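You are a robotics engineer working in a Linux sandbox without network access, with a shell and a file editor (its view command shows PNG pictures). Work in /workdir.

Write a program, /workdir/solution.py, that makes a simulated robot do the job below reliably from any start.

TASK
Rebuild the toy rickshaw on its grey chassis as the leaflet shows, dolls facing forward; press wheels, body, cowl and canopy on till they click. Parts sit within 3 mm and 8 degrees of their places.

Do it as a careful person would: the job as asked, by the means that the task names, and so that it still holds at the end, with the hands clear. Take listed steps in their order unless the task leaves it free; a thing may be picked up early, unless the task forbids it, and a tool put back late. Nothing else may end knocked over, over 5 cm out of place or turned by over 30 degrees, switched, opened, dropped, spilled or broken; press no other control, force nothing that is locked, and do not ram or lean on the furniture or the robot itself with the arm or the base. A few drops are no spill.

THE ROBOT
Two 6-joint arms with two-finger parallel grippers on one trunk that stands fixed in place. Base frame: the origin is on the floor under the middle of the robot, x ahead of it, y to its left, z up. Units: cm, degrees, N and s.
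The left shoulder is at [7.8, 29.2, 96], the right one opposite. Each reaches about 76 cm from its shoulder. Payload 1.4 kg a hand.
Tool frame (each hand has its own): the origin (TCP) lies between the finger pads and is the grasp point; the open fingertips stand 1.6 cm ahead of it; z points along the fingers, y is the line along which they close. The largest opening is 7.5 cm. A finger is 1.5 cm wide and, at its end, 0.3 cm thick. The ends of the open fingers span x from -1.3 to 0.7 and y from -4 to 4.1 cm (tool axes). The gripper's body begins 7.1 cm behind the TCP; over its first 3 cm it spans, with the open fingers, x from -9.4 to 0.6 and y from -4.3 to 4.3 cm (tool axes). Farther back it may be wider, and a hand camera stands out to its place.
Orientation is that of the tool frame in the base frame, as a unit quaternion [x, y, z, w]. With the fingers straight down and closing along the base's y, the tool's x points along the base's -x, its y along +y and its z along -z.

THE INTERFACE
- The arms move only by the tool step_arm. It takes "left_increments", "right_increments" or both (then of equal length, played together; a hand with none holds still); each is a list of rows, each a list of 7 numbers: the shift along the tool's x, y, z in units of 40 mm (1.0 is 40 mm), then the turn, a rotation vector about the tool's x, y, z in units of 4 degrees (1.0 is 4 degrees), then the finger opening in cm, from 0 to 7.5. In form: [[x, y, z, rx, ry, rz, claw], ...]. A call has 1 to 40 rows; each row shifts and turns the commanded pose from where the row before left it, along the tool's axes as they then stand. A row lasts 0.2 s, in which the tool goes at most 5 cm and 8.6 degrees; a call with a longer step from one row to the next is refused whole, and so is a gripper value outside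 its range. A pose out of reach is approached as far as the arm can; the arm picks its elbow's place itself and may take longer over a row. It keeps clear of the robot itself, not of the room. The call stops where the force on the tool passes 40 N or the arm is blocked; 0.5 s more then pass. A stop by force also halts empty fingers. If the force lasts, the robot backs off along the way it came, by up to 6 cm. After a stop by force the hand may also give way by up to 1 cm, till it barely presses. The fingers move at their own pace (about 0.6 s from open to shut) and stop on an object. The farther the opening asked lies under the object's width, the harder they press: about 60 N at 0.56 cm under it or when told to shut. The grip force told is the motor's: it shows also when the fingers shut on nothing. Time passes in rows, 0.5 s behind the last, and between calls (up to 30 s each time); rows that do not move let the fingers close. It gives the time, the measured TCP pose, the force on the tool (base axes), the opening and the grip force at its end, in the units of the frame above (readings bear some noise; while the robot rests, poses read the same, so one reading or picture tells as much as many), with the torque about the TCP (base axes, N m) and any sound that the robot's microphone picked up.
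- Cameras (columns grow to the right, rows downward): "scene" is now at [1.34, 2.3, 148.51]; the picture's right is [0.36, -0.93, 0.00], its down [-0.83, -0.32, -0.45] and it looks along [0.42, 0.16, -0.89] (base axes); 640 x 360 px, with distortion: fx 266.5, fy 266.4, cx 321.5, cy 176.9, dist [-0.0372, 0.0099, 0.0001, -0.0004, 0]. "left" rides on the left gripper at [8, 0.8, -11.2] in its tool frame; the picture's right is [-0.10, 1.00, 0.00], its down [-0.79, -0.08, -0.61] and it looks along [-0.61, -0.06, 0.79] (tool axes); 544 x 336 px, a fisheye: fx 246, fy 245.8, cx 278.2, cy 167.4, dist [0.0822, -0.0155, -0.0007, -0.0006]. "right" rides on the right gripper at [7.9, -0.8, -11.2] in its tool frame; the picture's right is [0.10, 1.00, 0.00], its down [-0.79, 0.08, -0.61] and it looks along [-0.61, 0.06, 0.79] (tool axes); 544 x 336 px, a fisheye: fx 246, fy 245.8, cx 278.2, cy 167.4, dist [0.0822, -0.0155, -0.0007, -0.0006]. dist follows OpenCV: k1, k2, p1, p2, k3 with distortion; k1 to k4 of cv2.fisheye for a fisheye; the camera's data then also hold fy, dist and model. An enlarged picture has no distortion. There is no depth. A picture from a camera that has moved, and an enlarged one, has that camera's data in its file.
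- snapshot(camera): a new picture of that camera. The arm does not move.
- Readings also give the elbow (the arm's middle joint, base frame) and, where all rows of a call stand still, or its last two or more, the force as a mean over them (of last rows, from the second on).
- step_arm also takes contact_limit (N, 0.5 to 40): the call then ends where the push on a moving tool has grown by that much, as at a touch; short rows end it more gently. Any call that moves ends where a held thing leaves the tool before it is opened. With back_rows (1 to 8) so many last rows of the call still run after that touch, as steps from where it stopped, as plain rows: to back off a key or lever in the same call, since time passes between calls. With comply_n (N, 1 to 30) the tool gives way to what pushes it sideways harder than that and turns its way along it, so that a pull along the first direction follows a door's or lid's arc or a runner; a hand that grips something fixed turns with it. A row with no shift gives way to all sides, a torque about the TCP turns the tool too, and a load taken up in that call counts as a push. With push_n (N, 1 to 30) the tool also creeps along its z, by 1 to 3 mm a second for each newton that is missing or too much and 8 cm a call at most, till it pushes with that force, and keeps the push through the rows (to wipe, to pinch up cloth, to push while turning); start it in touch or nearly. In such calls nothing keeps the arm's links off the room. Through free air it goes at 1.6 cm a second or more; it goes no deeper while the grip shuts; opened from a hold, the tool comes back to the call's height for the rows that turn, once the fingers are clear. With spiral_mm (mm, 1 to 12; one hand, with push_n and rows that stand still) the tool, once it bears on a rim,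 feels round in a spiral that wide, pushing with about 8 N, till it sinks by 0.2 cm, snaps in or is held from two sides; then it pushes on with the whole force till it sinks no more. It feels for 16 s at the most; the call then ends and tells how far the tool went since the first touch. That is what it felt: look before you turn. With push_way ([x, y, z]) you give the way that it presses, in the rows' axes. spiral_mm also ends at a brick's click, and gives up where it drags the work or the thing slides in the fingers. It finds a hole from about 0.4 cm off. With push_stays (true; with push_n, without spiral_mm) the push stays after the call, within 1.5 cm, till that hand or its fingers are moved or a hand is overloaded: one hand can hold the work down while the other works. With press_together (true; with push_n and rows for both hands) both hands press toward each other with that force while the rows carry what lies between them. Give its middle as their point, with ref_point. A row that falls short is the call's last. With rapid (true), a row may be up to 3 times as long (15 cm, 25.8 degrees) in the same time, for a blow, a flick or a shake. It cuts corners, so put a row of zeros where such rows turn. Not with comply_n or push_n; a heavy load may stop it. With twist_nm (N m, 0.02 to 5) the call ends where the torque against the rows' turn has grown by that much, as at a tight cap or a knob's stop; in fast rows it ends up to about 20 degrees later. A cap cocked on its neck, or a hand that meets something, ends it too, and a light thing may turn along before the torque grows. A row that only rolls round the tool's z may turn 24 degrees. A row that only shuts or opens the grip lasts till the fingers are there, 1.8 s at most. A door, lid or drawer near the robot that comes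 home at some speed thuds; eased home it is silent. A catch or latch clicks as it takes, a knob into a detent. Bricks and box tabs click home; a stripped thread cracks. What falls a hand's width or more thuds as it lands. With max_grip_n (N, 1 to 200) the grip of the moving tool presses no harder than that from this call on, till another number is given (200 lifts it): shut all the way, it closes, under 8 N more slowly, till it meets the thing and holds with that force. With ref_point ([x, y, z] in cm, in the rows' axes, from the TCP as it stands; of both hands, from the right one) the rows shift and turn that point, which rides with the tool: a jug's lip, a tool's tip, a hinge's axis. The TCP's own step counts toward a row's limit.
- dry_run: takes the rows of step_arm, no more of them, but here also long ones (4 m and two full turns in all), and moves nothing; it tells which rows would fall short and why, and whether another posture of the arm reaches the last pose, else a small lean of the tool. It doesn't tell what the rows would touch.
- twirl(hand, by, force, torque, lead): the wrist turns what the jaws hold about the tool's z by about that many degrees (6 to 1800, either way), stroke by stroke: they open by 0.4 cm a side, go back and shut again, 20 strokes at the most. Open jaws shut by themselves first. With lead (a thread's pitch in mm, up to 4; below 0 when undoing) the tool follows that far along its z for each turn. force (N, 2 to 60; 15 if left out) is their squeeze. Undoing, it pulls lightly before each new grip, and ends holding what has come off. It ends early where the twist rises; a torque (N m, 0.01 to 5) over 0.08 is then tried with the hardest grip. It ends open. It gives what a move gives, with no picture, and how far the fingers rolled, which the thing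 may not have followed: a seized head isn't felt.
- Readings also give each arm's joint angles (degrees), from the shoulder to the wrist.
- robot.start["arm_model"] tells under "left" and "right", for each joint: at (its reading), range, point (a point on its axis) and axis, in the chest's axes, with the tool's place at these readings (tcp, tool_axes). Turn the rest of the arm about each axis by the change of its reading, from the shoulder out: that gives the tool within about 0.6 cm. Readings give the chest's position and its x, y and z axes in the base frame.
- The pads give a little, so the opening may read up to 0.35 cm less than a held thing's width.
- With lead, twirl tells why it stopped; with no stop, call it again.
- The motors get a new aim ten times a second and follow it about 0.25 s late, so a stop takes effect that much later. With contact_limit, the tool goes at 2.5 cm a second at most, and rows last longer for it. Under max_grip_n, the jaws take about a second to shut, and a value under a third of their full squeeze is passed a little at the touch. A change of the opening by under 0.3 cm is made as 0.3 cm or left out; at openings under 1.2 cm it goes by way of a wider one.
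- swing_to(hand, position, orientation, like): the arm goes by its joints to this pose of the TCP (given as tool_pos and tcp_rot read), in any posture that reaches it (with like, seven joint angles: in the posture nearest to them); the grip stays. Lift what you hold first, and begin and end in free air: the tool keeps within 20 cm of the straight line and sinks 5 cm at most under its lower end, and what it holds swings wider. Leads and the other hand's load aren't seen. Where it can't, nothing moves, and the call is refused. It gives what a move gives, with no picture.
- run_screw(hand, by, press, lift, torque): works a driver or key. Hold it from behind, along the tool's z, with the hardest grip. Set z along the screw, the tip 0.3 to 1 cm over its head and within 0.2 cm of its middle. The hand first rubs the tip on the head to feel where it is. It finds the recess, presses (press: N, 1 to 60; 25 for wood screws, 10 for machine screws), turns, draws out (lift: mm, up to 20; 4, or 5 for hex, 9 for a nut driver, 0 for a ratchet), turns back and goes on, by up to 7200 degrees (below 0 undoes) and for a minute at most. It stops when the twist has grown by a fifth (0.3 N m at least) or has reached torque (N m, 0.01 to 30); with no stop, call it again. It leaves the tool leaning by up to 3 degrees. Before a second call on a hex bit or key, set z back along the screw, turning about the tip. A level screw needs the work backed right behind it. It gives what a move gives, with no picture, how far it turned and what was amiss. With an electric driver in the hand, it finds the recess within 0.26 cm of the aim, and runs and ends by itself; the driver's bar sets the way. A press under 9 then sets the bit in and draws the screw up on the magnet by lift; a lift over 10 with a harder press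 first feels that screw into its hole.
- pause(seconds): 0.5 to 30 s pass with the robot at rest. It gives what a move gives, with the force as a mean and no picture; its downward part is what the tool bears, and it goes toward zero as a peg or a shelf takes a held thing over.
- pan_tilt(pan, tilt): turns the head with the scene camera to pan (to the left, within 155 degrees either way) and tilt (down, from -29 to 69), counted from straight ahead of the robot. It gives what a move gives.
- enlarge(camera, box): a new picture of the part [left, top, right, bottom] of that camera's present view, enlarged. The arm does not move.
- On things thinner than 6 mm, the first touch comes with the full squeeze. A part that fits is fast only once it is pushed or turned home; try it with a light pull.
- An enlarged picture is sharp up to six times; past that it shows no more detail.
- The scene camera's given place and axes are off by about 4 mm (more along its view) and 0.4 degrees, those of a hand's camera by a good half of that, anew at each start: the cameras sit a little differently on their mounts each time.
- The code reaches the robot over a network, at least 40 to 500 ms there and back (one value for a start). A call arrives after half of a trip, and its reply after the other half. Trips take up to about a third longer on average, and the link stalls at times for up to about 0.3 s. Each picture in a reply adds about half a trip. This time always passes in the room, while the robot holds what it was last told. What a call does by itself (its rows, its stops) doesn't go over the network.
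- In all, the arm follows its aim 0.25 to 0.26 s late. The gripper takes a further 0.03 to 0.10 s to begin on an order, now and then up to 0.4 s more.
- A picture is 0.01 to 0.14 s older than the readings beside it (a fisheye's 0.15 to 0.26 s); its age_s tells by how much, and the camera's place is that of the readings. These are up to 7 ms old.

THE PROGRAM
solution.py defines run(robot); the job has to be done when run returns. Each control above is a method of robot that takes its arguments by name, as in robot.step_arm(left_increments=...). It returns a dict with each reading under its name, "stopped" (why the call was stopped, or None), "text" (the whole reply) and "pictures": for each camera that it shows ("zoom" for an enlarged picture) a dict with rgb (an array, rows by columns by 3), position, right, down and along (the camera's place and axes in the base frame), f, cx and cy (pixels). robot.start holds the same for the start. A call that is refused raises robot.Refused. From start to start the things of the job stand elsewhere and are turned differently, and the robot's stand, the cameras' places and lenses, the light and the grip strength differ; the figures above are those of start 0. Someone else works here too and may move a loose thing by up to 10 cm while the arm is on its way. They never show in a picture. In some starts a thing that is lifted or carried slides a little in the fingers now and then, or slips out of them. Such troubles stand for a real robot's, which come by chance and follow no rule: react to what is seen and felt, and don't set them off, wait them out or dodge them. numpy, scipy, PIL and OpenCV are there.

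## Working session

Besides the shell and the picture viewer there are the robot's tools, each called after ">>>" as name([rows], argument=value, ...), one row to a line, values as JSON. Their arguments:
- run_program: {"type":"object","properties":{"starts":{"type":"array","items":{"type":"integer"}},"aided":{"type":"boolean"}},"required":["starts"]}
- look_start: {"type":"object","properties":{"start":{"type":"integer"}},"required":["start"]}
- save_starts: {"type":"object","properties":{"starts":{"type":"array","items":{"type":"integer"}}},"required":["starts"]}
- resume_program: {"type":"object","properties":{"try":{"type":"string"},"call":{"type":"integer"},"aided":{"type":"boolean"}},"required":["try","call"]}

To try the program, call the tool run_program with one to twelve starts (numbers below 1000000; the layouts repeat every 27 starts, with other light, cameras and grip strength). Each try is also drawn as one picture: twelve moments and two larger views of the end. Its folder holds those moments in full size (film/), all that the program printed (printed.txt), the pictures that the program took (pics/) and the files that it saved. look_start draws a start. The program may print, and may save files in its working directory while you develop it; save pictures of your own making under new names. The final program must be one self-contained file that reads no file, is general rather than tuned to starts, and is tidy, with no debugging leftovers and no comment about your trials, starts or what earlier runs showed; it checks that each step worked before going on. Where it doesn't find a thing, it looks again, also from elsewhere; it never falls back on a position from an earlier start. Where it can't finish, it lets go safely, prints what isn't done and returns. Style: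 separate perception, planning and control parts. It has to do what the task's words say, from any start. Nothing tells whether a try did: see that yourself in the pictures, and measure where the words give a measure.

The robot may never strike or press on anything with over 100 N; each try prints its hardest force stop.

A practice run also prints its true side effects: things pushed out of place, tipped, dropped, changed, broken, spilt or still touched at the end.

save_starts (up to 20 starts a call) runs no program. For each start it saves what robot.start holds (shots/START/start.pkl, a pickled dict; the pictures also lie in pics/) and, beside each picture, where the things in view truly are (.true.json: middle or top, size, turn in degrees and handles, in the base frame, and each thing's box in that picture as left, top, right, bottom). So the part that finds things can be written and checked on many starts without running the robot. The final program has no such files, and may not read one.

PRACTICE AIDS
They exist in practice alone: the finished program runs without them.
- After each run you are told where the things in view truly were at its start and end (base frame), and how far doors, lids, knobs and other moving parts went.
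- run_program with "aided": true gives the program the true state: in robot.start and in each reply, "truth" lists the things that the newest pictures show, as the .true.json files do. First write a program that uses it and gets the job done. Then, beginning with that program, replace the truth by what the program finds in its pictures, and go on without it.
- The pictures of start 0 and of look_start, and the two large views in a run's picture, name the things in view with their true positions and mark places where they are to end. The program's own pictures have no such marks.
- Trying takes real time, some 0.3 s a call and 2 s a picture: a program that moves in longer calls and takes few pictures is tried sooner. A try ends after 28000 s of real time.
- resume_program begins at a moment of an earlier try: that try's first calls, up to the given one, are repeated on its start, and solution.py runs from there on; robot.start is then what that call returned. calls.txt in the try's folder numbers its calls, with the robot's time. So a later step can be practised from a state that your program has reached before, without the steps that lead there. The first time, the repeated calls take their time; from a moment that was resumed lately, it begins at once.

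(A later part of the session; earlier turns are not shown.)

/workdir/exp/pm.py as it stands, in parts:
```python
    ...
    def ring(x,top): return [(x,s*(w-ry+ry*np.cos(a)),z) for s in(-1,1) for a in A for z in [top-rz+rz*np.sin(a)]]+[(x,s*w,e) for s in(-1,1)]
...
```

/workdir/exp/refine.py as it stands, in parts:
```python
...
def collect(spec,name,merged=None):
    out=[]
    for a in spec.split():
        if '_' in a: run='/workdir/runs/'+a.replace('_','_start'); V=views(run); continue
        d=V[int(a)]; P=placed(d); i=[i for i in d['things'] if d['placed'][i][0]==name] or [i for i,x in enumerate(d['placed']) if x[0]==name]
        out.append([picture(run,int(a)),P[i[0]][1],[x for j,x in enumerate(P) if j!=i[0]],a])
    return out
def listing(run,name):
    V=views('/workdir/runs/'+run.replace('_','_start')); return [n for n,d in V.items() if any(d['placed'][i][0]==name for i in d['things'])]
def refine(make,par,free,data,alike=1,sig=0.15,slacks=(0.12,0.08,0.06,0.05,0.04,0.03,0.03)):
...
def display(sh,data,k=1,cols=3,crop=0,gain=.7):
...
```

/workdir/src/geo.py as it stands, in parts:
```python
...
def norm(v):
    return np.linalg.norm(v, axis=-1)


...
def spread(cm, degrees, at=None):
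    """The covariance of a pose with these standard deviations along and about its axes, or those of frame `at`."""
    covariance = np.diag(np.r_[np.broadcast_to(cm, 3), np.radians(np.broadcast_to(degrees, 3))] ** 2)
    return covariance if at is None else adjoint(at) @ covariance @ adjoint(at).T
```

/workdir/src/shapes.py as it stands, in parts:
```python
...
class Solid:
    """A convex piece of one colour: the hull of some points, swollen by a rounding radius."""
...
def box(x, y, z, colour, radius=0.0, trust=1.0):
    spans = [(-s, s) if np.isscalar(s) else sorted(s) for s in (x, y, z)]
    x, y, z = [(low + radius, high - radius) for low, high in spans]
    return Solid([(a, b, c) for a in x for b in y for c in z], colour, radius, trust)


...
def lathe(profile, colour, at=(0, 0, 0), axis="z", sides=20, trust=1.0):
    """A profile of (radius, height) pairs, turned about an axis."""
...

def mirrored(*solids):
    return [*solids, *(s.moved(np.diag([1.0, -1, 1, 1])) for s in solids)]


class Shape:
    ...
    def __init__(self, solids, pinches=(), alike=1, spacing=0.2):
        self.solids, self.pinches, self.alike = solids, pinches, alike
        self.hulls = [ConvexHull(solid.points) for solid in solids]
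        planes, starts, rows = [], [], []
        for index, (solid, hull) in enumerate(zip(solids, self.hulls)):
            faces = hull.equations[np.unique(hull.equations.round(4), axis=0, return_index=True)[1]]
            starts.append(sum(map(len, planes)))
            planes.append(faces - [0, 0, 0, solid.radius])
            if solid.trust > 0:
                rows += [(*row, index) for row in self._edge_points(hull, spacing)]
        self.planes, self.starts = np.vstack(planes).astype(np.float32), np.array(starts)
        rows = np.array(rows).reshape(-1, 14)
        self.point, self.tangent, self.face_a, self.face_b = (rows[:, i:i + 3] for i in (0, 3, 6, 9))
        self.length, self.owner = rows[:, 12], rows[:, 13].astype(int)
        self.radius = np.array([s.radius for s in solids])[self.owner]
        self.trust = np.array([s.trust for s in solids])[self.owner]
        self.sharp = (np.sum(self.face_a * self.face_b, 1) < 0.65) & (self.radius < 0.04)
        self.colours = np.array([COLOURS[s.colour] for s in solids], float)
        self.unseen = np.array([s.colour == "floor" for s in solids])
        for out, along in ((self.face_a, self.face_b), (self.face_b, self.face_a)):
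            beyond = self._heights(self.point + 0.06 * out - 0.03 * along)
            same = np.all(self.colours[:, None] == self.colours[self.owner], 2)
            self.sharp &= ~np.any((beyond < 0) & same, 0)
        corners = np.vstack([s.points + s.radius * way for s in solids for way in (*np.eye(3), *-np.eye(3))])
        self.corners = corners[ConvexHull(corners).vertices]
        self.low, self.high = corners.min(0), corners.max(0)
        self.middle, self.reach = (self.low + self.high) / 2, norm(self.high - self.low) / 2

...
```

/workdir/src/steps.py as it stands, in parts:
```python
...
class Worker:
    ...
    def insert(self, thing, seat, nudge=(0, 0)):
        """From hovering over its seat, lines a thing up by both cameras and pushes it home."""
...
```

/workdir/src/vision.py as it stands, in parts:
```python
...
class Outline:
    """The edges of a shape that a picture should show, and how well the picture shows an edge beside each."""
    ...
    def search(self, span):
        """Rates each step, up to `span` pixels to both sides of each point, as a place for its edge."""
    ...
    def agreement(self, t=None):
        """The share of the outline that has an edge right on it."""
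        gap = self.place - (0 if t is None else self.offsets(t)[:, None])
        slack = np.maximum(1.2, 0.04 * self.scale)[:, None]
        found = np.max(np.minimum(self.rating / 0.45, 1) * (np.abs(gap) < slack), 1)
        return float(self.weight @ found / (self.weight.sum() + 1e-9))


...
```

View /tmp/a.png

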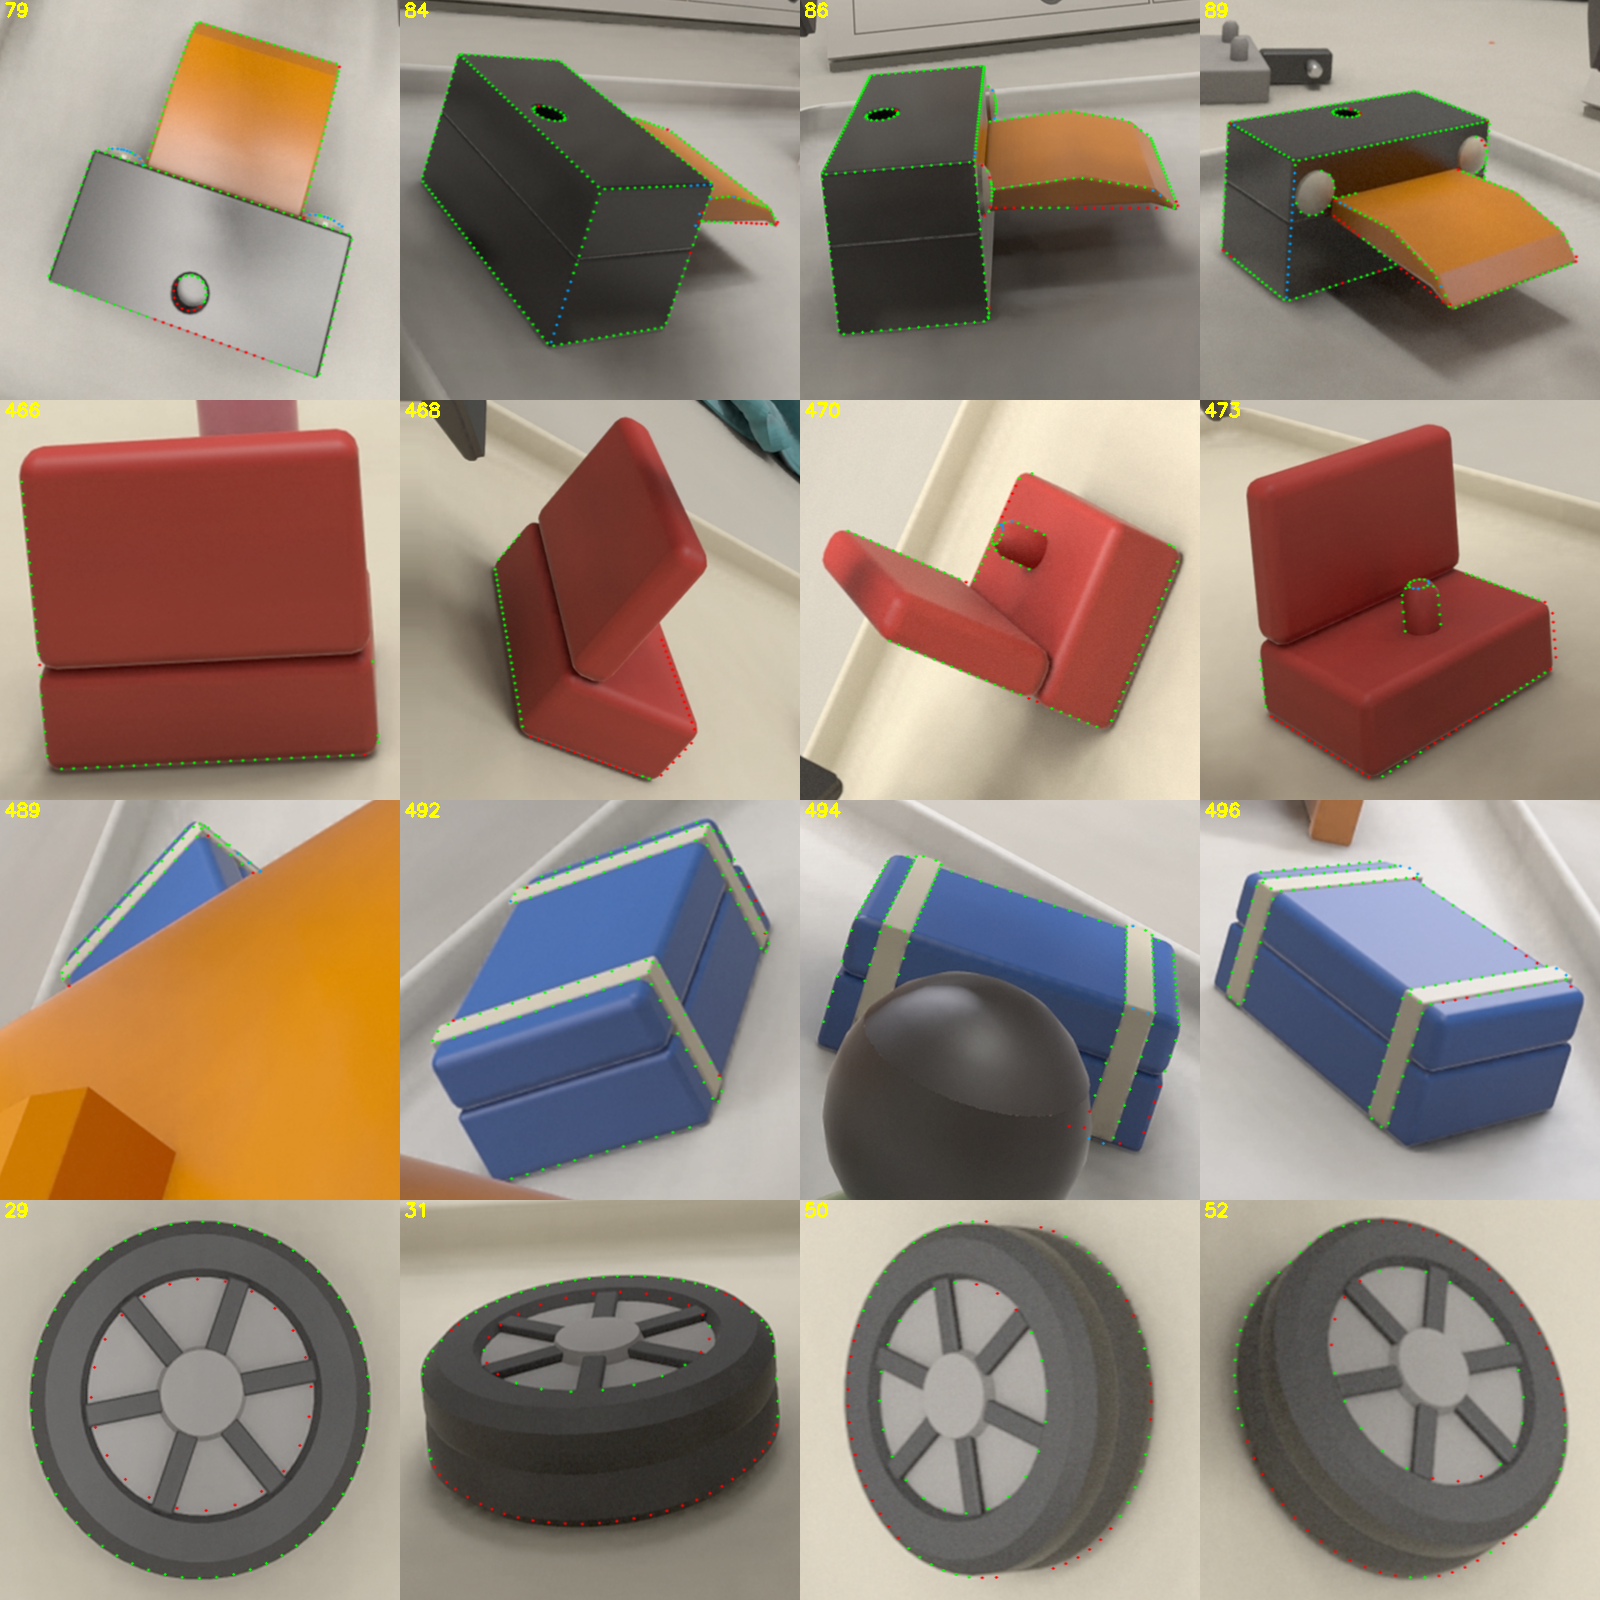

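```bash
cd /workdir && python - <<'E'
s=open('src/shapes.py').read()
s=s.replace('''            faces = hull.equations[np.unique(hull.equations.round(4), axis=0, return_index=True)[1]]
''','''            faces = hull.equations
            if solid.radius > 0.05:
                bevels = (faces[:, None] + faces[hull.neighbors]).reshape(-1, 4)
                faces = np.vstack([faces, bevels / norm(bevels[:, :3])[:, None]])
            faces = faces[np.unique(faces.round(4), axis=0, return_index=True)[1]]
''')
s=s.replace('''def mirrored(''','''def ring(profile, colour, pieces=12):
    """Like `lathe`, with the middle left open."""
    return [Solid([(r * np.cos(a), r * np.sin(a), h) for r, h in profile for a in (piece + np.arange(4) / 3) * 2 * np.pi / pieces], colour)
            for piece in range(pieces)]


def mirrored(''')
open('src/shapes.py','w').write(s)
E
cat > /tmp/co.py <<'E'
import sys; sys.path.insert(0,'/workdir/exp')
from refine import *
def L(run,n,k=99): return collect(run+' '+' '.join(map(str,listing(run,n)[:k])),n)
def refit(d,sh):
    for x in d: x[1]=max((Fit(x[0],sh,x[1],spread(c,3),x[2]) for c in(.1,.3,.6)),key=lambda f:f.agreement).pose
    return [x for x in d if len(Outline(x[0],sh,x[1],x[2]))>20 and Outline(x[0],sh,x[1],x[2]).search(3).agreement()>.6]
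SL=(.1,.08,.06,.05,.04,.03,.025)
def make(x0,x1,w,H,r,b0,b1,bz0,bz1,br,pr,pz):
    return [box((x0,x1),w,(0,H),'brown',r),box((b0,b1),w,(bz0,bz1),'brown',br),lathe([(pr,H),(pr,pz-.17),(pr-.12,pz)],'brown',sides=12)]
d=refit(L('013_11','seat')+L('013_13','seat'),SEAT)
sh=refine(make,dict(x0=-1.2,x1=1.17,w=1.5,H=1.98,r=.08,b0=-1.48,b1=-1.1,bz0=.96,bz1=3.2,br=.12,pr=.3,pz=2.76),'x0 x1 H r b0 b1 bz0 bz1 br pr pz',d,slacks=SL)
display(sh,d[::len(d)//4][:4],crop=400,cols=4); A=[cv2.imread('/tmp/a.png')]
d=refit(L('015_11','bench')+L('014_11','bench'),BENCH)
def make(x0,x1,w,H,r,b0,b1,bz0,bz1,br,pr,pz):
    return [box((x0,x1),w,(0,H),'red',r),box((b0,b1),w,(bz0,bz1),'red',br),lathe([(pr,H),(pr,pz-.17),(pr-.12,pz)],'red',sides=12)]
sh=refine(make,dict(x0=-1.75,x1=1.15,w=2.05,H=1.1,r=.12,b0=-1.75,b1=-1.05,bz0=1.1,bz1=4,br=.2,pr=.3,pz=1.88),'x0 x1 H r b0 b1 bz0 bz1 br pr pz',d,slacks=SL)
display(sh,d[1:5],crop=400,cols=4); A+=[cv2.imread('/tmp/a.png')]
def make(x,y,H,r,s0,s1,sy,sz,sb):
    return [box(x,y,(0,H),'blue',r),box((s0,s1),sy,(sb,sz),'strap'),box((-s1,-s0),sy,(sb,sz),'strap'),box(.95,.45,(-.005,.01),'hole')]
d=refit(L('015_11','suitcase')+L('014_11','suitcase'),SUITCASE)
sh=refine(make,dict(x=1.9,y=1.28,H=1.57,r=.12,s0=1.24,s1=1.58,sy=1.31,sz=1.6,sb=.05),'y H r s0 s1 sy sz sb',d,slacks=SL)
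display(sh,[x for x in d if x[3] in('492','496','504','508')][-4:],crop=400,cols=4); A+=[cv2.imread('/tmp/a.png')]
def make(R,c,cz,H,ri,hz,hr,cr,ch):
    return [lathe([(R-c,0),(R,cz),(R,H-cz)],'black',sides=36),*ring([(R,H-cz),(R-c,H),(ri,H),(hr,H-cz)],'black'),lathe([(hr,.5),(hr,hz)],'hub',sides=24),lathe([(cr+.05,hz),(cr,ch)],'hub',trust=.3)]
d=L('016_11','wheel')
sh=refine(make,dict(R=1.7,c=.18,cz=.15,H=1.0,ri=1.2,hz=.86,hr=1.15,cr=.4,ch=1.1),'c cz H ri hr cr ch',d,slacks=SL,alike=0)
display(sh,[d[i] for i in(0,1,9,10)],crop=400,cols=4,gain=.5); A+=[cv2.imread('/tmp/a.png')]
cv2.imwrite('/tmp/a.png',np.vstack([np.pad(a,((0,0),(0,1600-a.shape[1]),(0,0))) for a in A]))
E
python /tmp/co.py && echo ok
```

```text
[1.0, 1.0, 0.99, 0.97, 0.94, 0.91, 0.91, 0.98, 0.93, 0.86, 0.94, 0.91, 0.91, 0.91, 0.97, 0.9, 1.0, 1.0, 1.0, 0.96, 0.97, 0.98, 0.94, 0.97, 0.98] mean 0.953
x0=-1.202(0.03) x1=1.187(0.02) H=1.985(0.03) r=0.080(0.04) b0=-1.494(0.03) b1=-1.113(0.03) bz0=0.921(0.03) bz1=3.217(0.02) br=0.097(0.05) pr=0.302(0.01) pz=2.779(0.03)
[1.0, 1.0, 1.0, 1.0, 1.0, 1.0, 0.99, 1.0, 1.0, 1.0, 1.0, 1.0, 1.0, 0.87, 1.0, 1.0, 1.0, 1.0, 1.0, 1.0, 1.0, 0.95, 1.0, 1.0, 1.0, 1.0, 1.0, 1.0, 1.0, 1.0, 1.0, 1.0, 1.0] mean 0.994
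x0=-1.827(0.02) x1=1.056(0.02) H=1.299(0.02) r=0.158(0.03) b0=-1.832(0.02) b1=-1.116(0.02) bz0=1.265(0.04) bz1=4.038(0.02) br=0.218(0.03) pr=0.294(0.01) pz=2.086(0.03)
[0.99, 0.94, 0.99, 0.97, 0.96, 0.98, 0.94, 0.99, 0.99, 0.99, 0.99, 0.99, 0.99, 1.0, 0.97, 0.88, 0.89, 0.87, 0.92, 0.99, 0.99, 0.98, 0.98, 0.98, 0.97, 0.92, 0.88, 0.88, 0.92, 0.97, 0.98, 0.99, 1.0, 0.98, 0.98] mean 0.961
y=1.299(0.00) H=1.580(0.01) r=0.095(0.01) s0=1.240(0.00) s1=1.577(0.00) sy=1.312(0.00) sz=1.623(0.01) sb=0.061(0.02)
[0.93, 0.91, 0.92, 0.91, 0.93, 0.89, 0.88, 0.94, 0.93, 0.93, 0.91, 0.95] mean 0.919
c=0.133(0.02) cz=0.071(0.01) H=1.019(0.02) ri=1.117(0.01) hr=1.064(0.01) cr=0.407(0.01) ch=1.092(0.02)
ok
```

View /tmp/a.png

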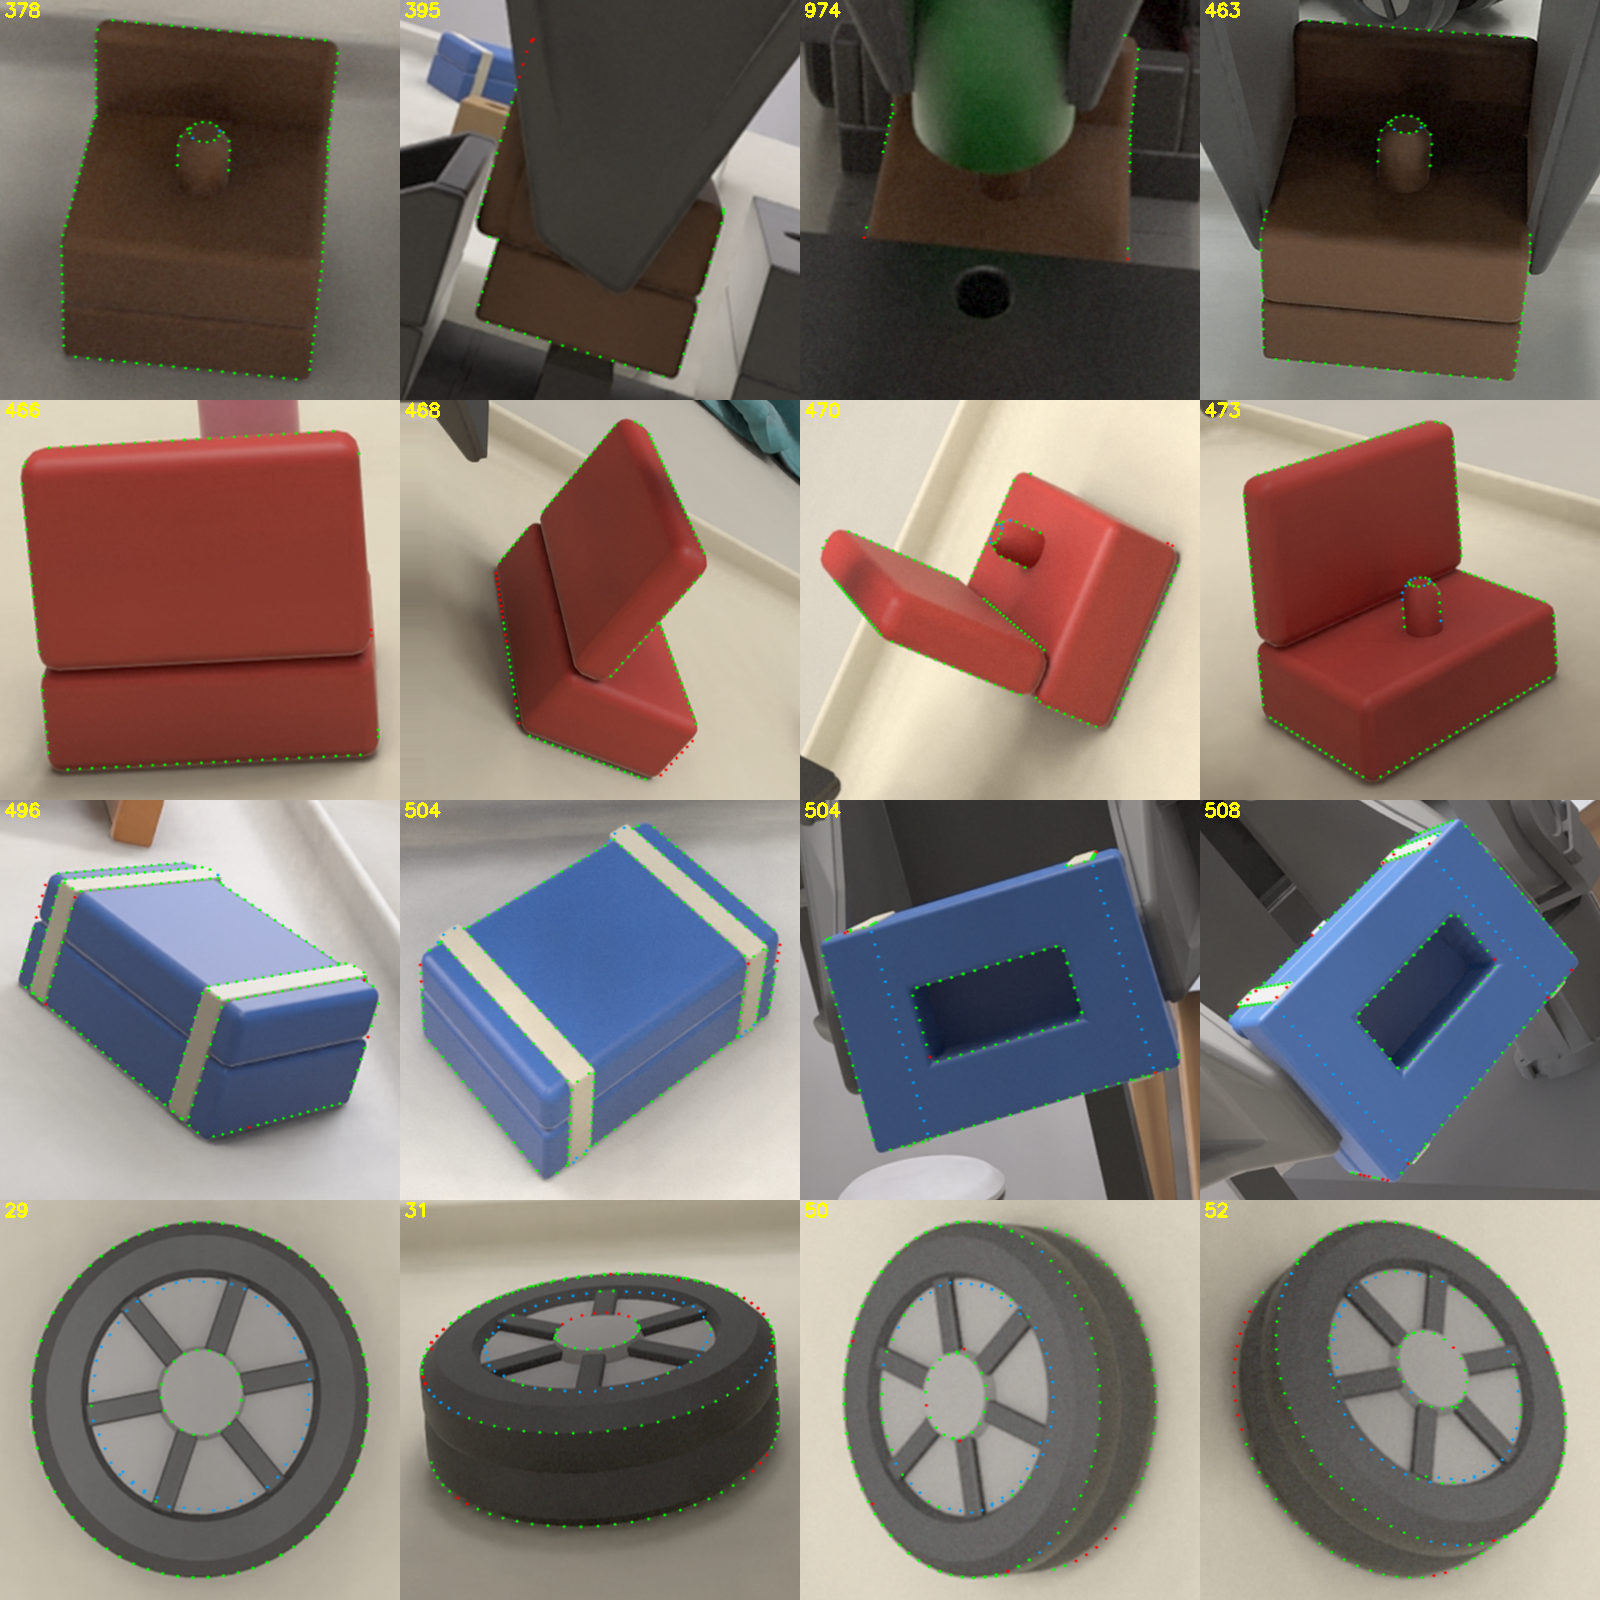

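```bash
cd /workdir && cat > /tmp/co.py <<'E'
import sys; sys.path.insert(0,'/workdir/exp')
from refine import *
def L(run,n,k=99): return collect(run+' '+' '.join(map(str,listing(run,n)[:k])),n)
SL=(.1,.08,.06,.05,.04,.03,.025)
def make(R,c,cz,H,ri,hz,hr,cr,ch,b,bz):
    return [lathe([(R-b,0),(R,bz),(R,.7)],'black',sides=36),*ring([(R,.7),(R,H-cz),(R-c,H),(ri,H),(hr,hz),(hr,.7)],'black'),lathe([(hr,.7),(hr,hz)],'hub',sides=24),lathe([(cr+.05,hz),(cr,ch)],'hub',trust=.3)]
d=L('016_11','wheel')
sh=refine(make,dict(R=1.7,c=.2,cz=.18,H=1.0,ri=1.2,hz=.86,hr=1.13,cr=.4,ch=1.1,b=.06,bz=.06),'c cz H ri hr hz cr b bz',d,slacks=SL,alike=0)
display(sh,[d[i] for i in(0,1,9,10)],crop=400,cols=4,gain=.5); A=[cv2.imread('/tmp/a.png')]
d=L('015_11','passenger'); display(DOLLS['pink'],d,crop=270,cols=6,gain=.7); A+=[cv2.imread('/tmp/a.png')]
d=L('015_11','driver'); display(DOLLS['green'],d,crop=270,cols=6,gain=.7); A+=[cv2.imread('/tmp/a.png')]
cv2.imwrite('/tmp/a.png',np.vstack([np.pad(a,((0,0),(0,1620-a.shape[1]),(0,0))) for a in A]))
E
python /tmp/co.py && echo ok
```

```text
[0.89, 0.81, 0.8, 0.8, 0.8, 0.74, 0.75, 0.82, 0.87, 0.85, 0.85, 0.85] mean 0.819
c=0.098(0.01) cz=0.127(0.01) H=1.036(0.01) ri=1.159(0.01) hr=1.109(0.01) hz=0.975(0.01) cr=0.404(0.01) b=0.049(0.01) bz=0.195(0.04)
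ok
```

View /tmp/a.png

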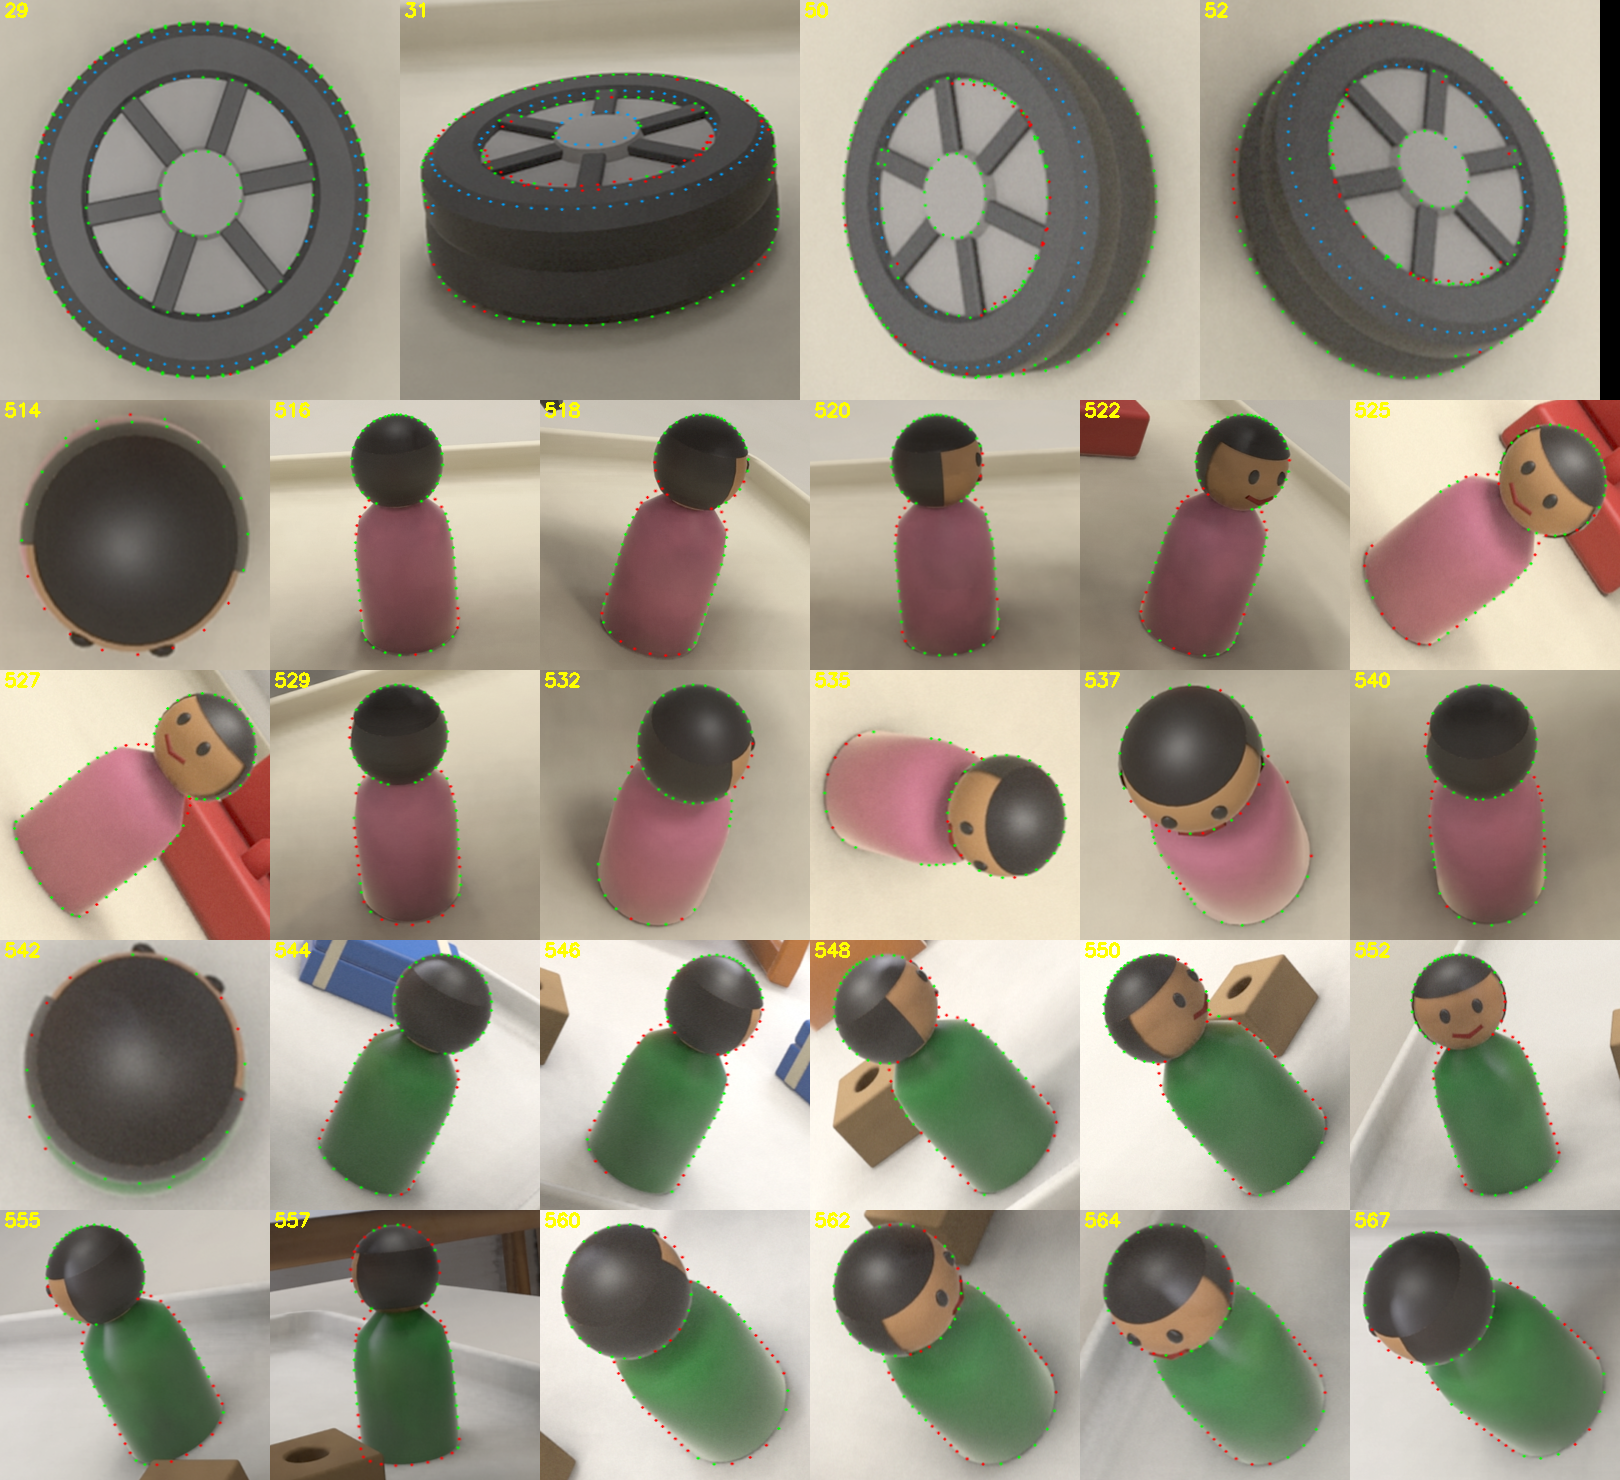

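```bash
cd /workdir; wc -l src/*.py exp/*.py; ls runs | tail -30
```

```text
   152 src/belief.py
    47 src/eyes.py
   112 src/geo.py
   198 src/job.py
    73 src/kin.py
   116 src/parts.py
   428 src/plan.py
   196 src/rig.py
     6 src/scout.py
   165 src/shapes.py
   283 src/steps.py
   235 src/vision.py
    97 exp/basic.py
    88 exp/dev.py
    99 exp/fake.py
   123 exp/h.py
   106 exp/harness.py
     9 exp/mont.py
    21 exp/orbit.py
    51 exp/pm.py
    53 exp/refine.py
    46 exp/show.py
    26 exp/t_ekf.py
    28 exp/under.py
   260 exp/vision_old.py
  3018 total
002_start1
004_start0
005_start0
006_start0
007_start0
008_start0
008_start6
009_start0
010_start0
011_start0
011_start10
011_start3
011_start6
012_start0
012_start6
013_start11
013_start13
013_start7
014_start11
015_start11
016_start11
```

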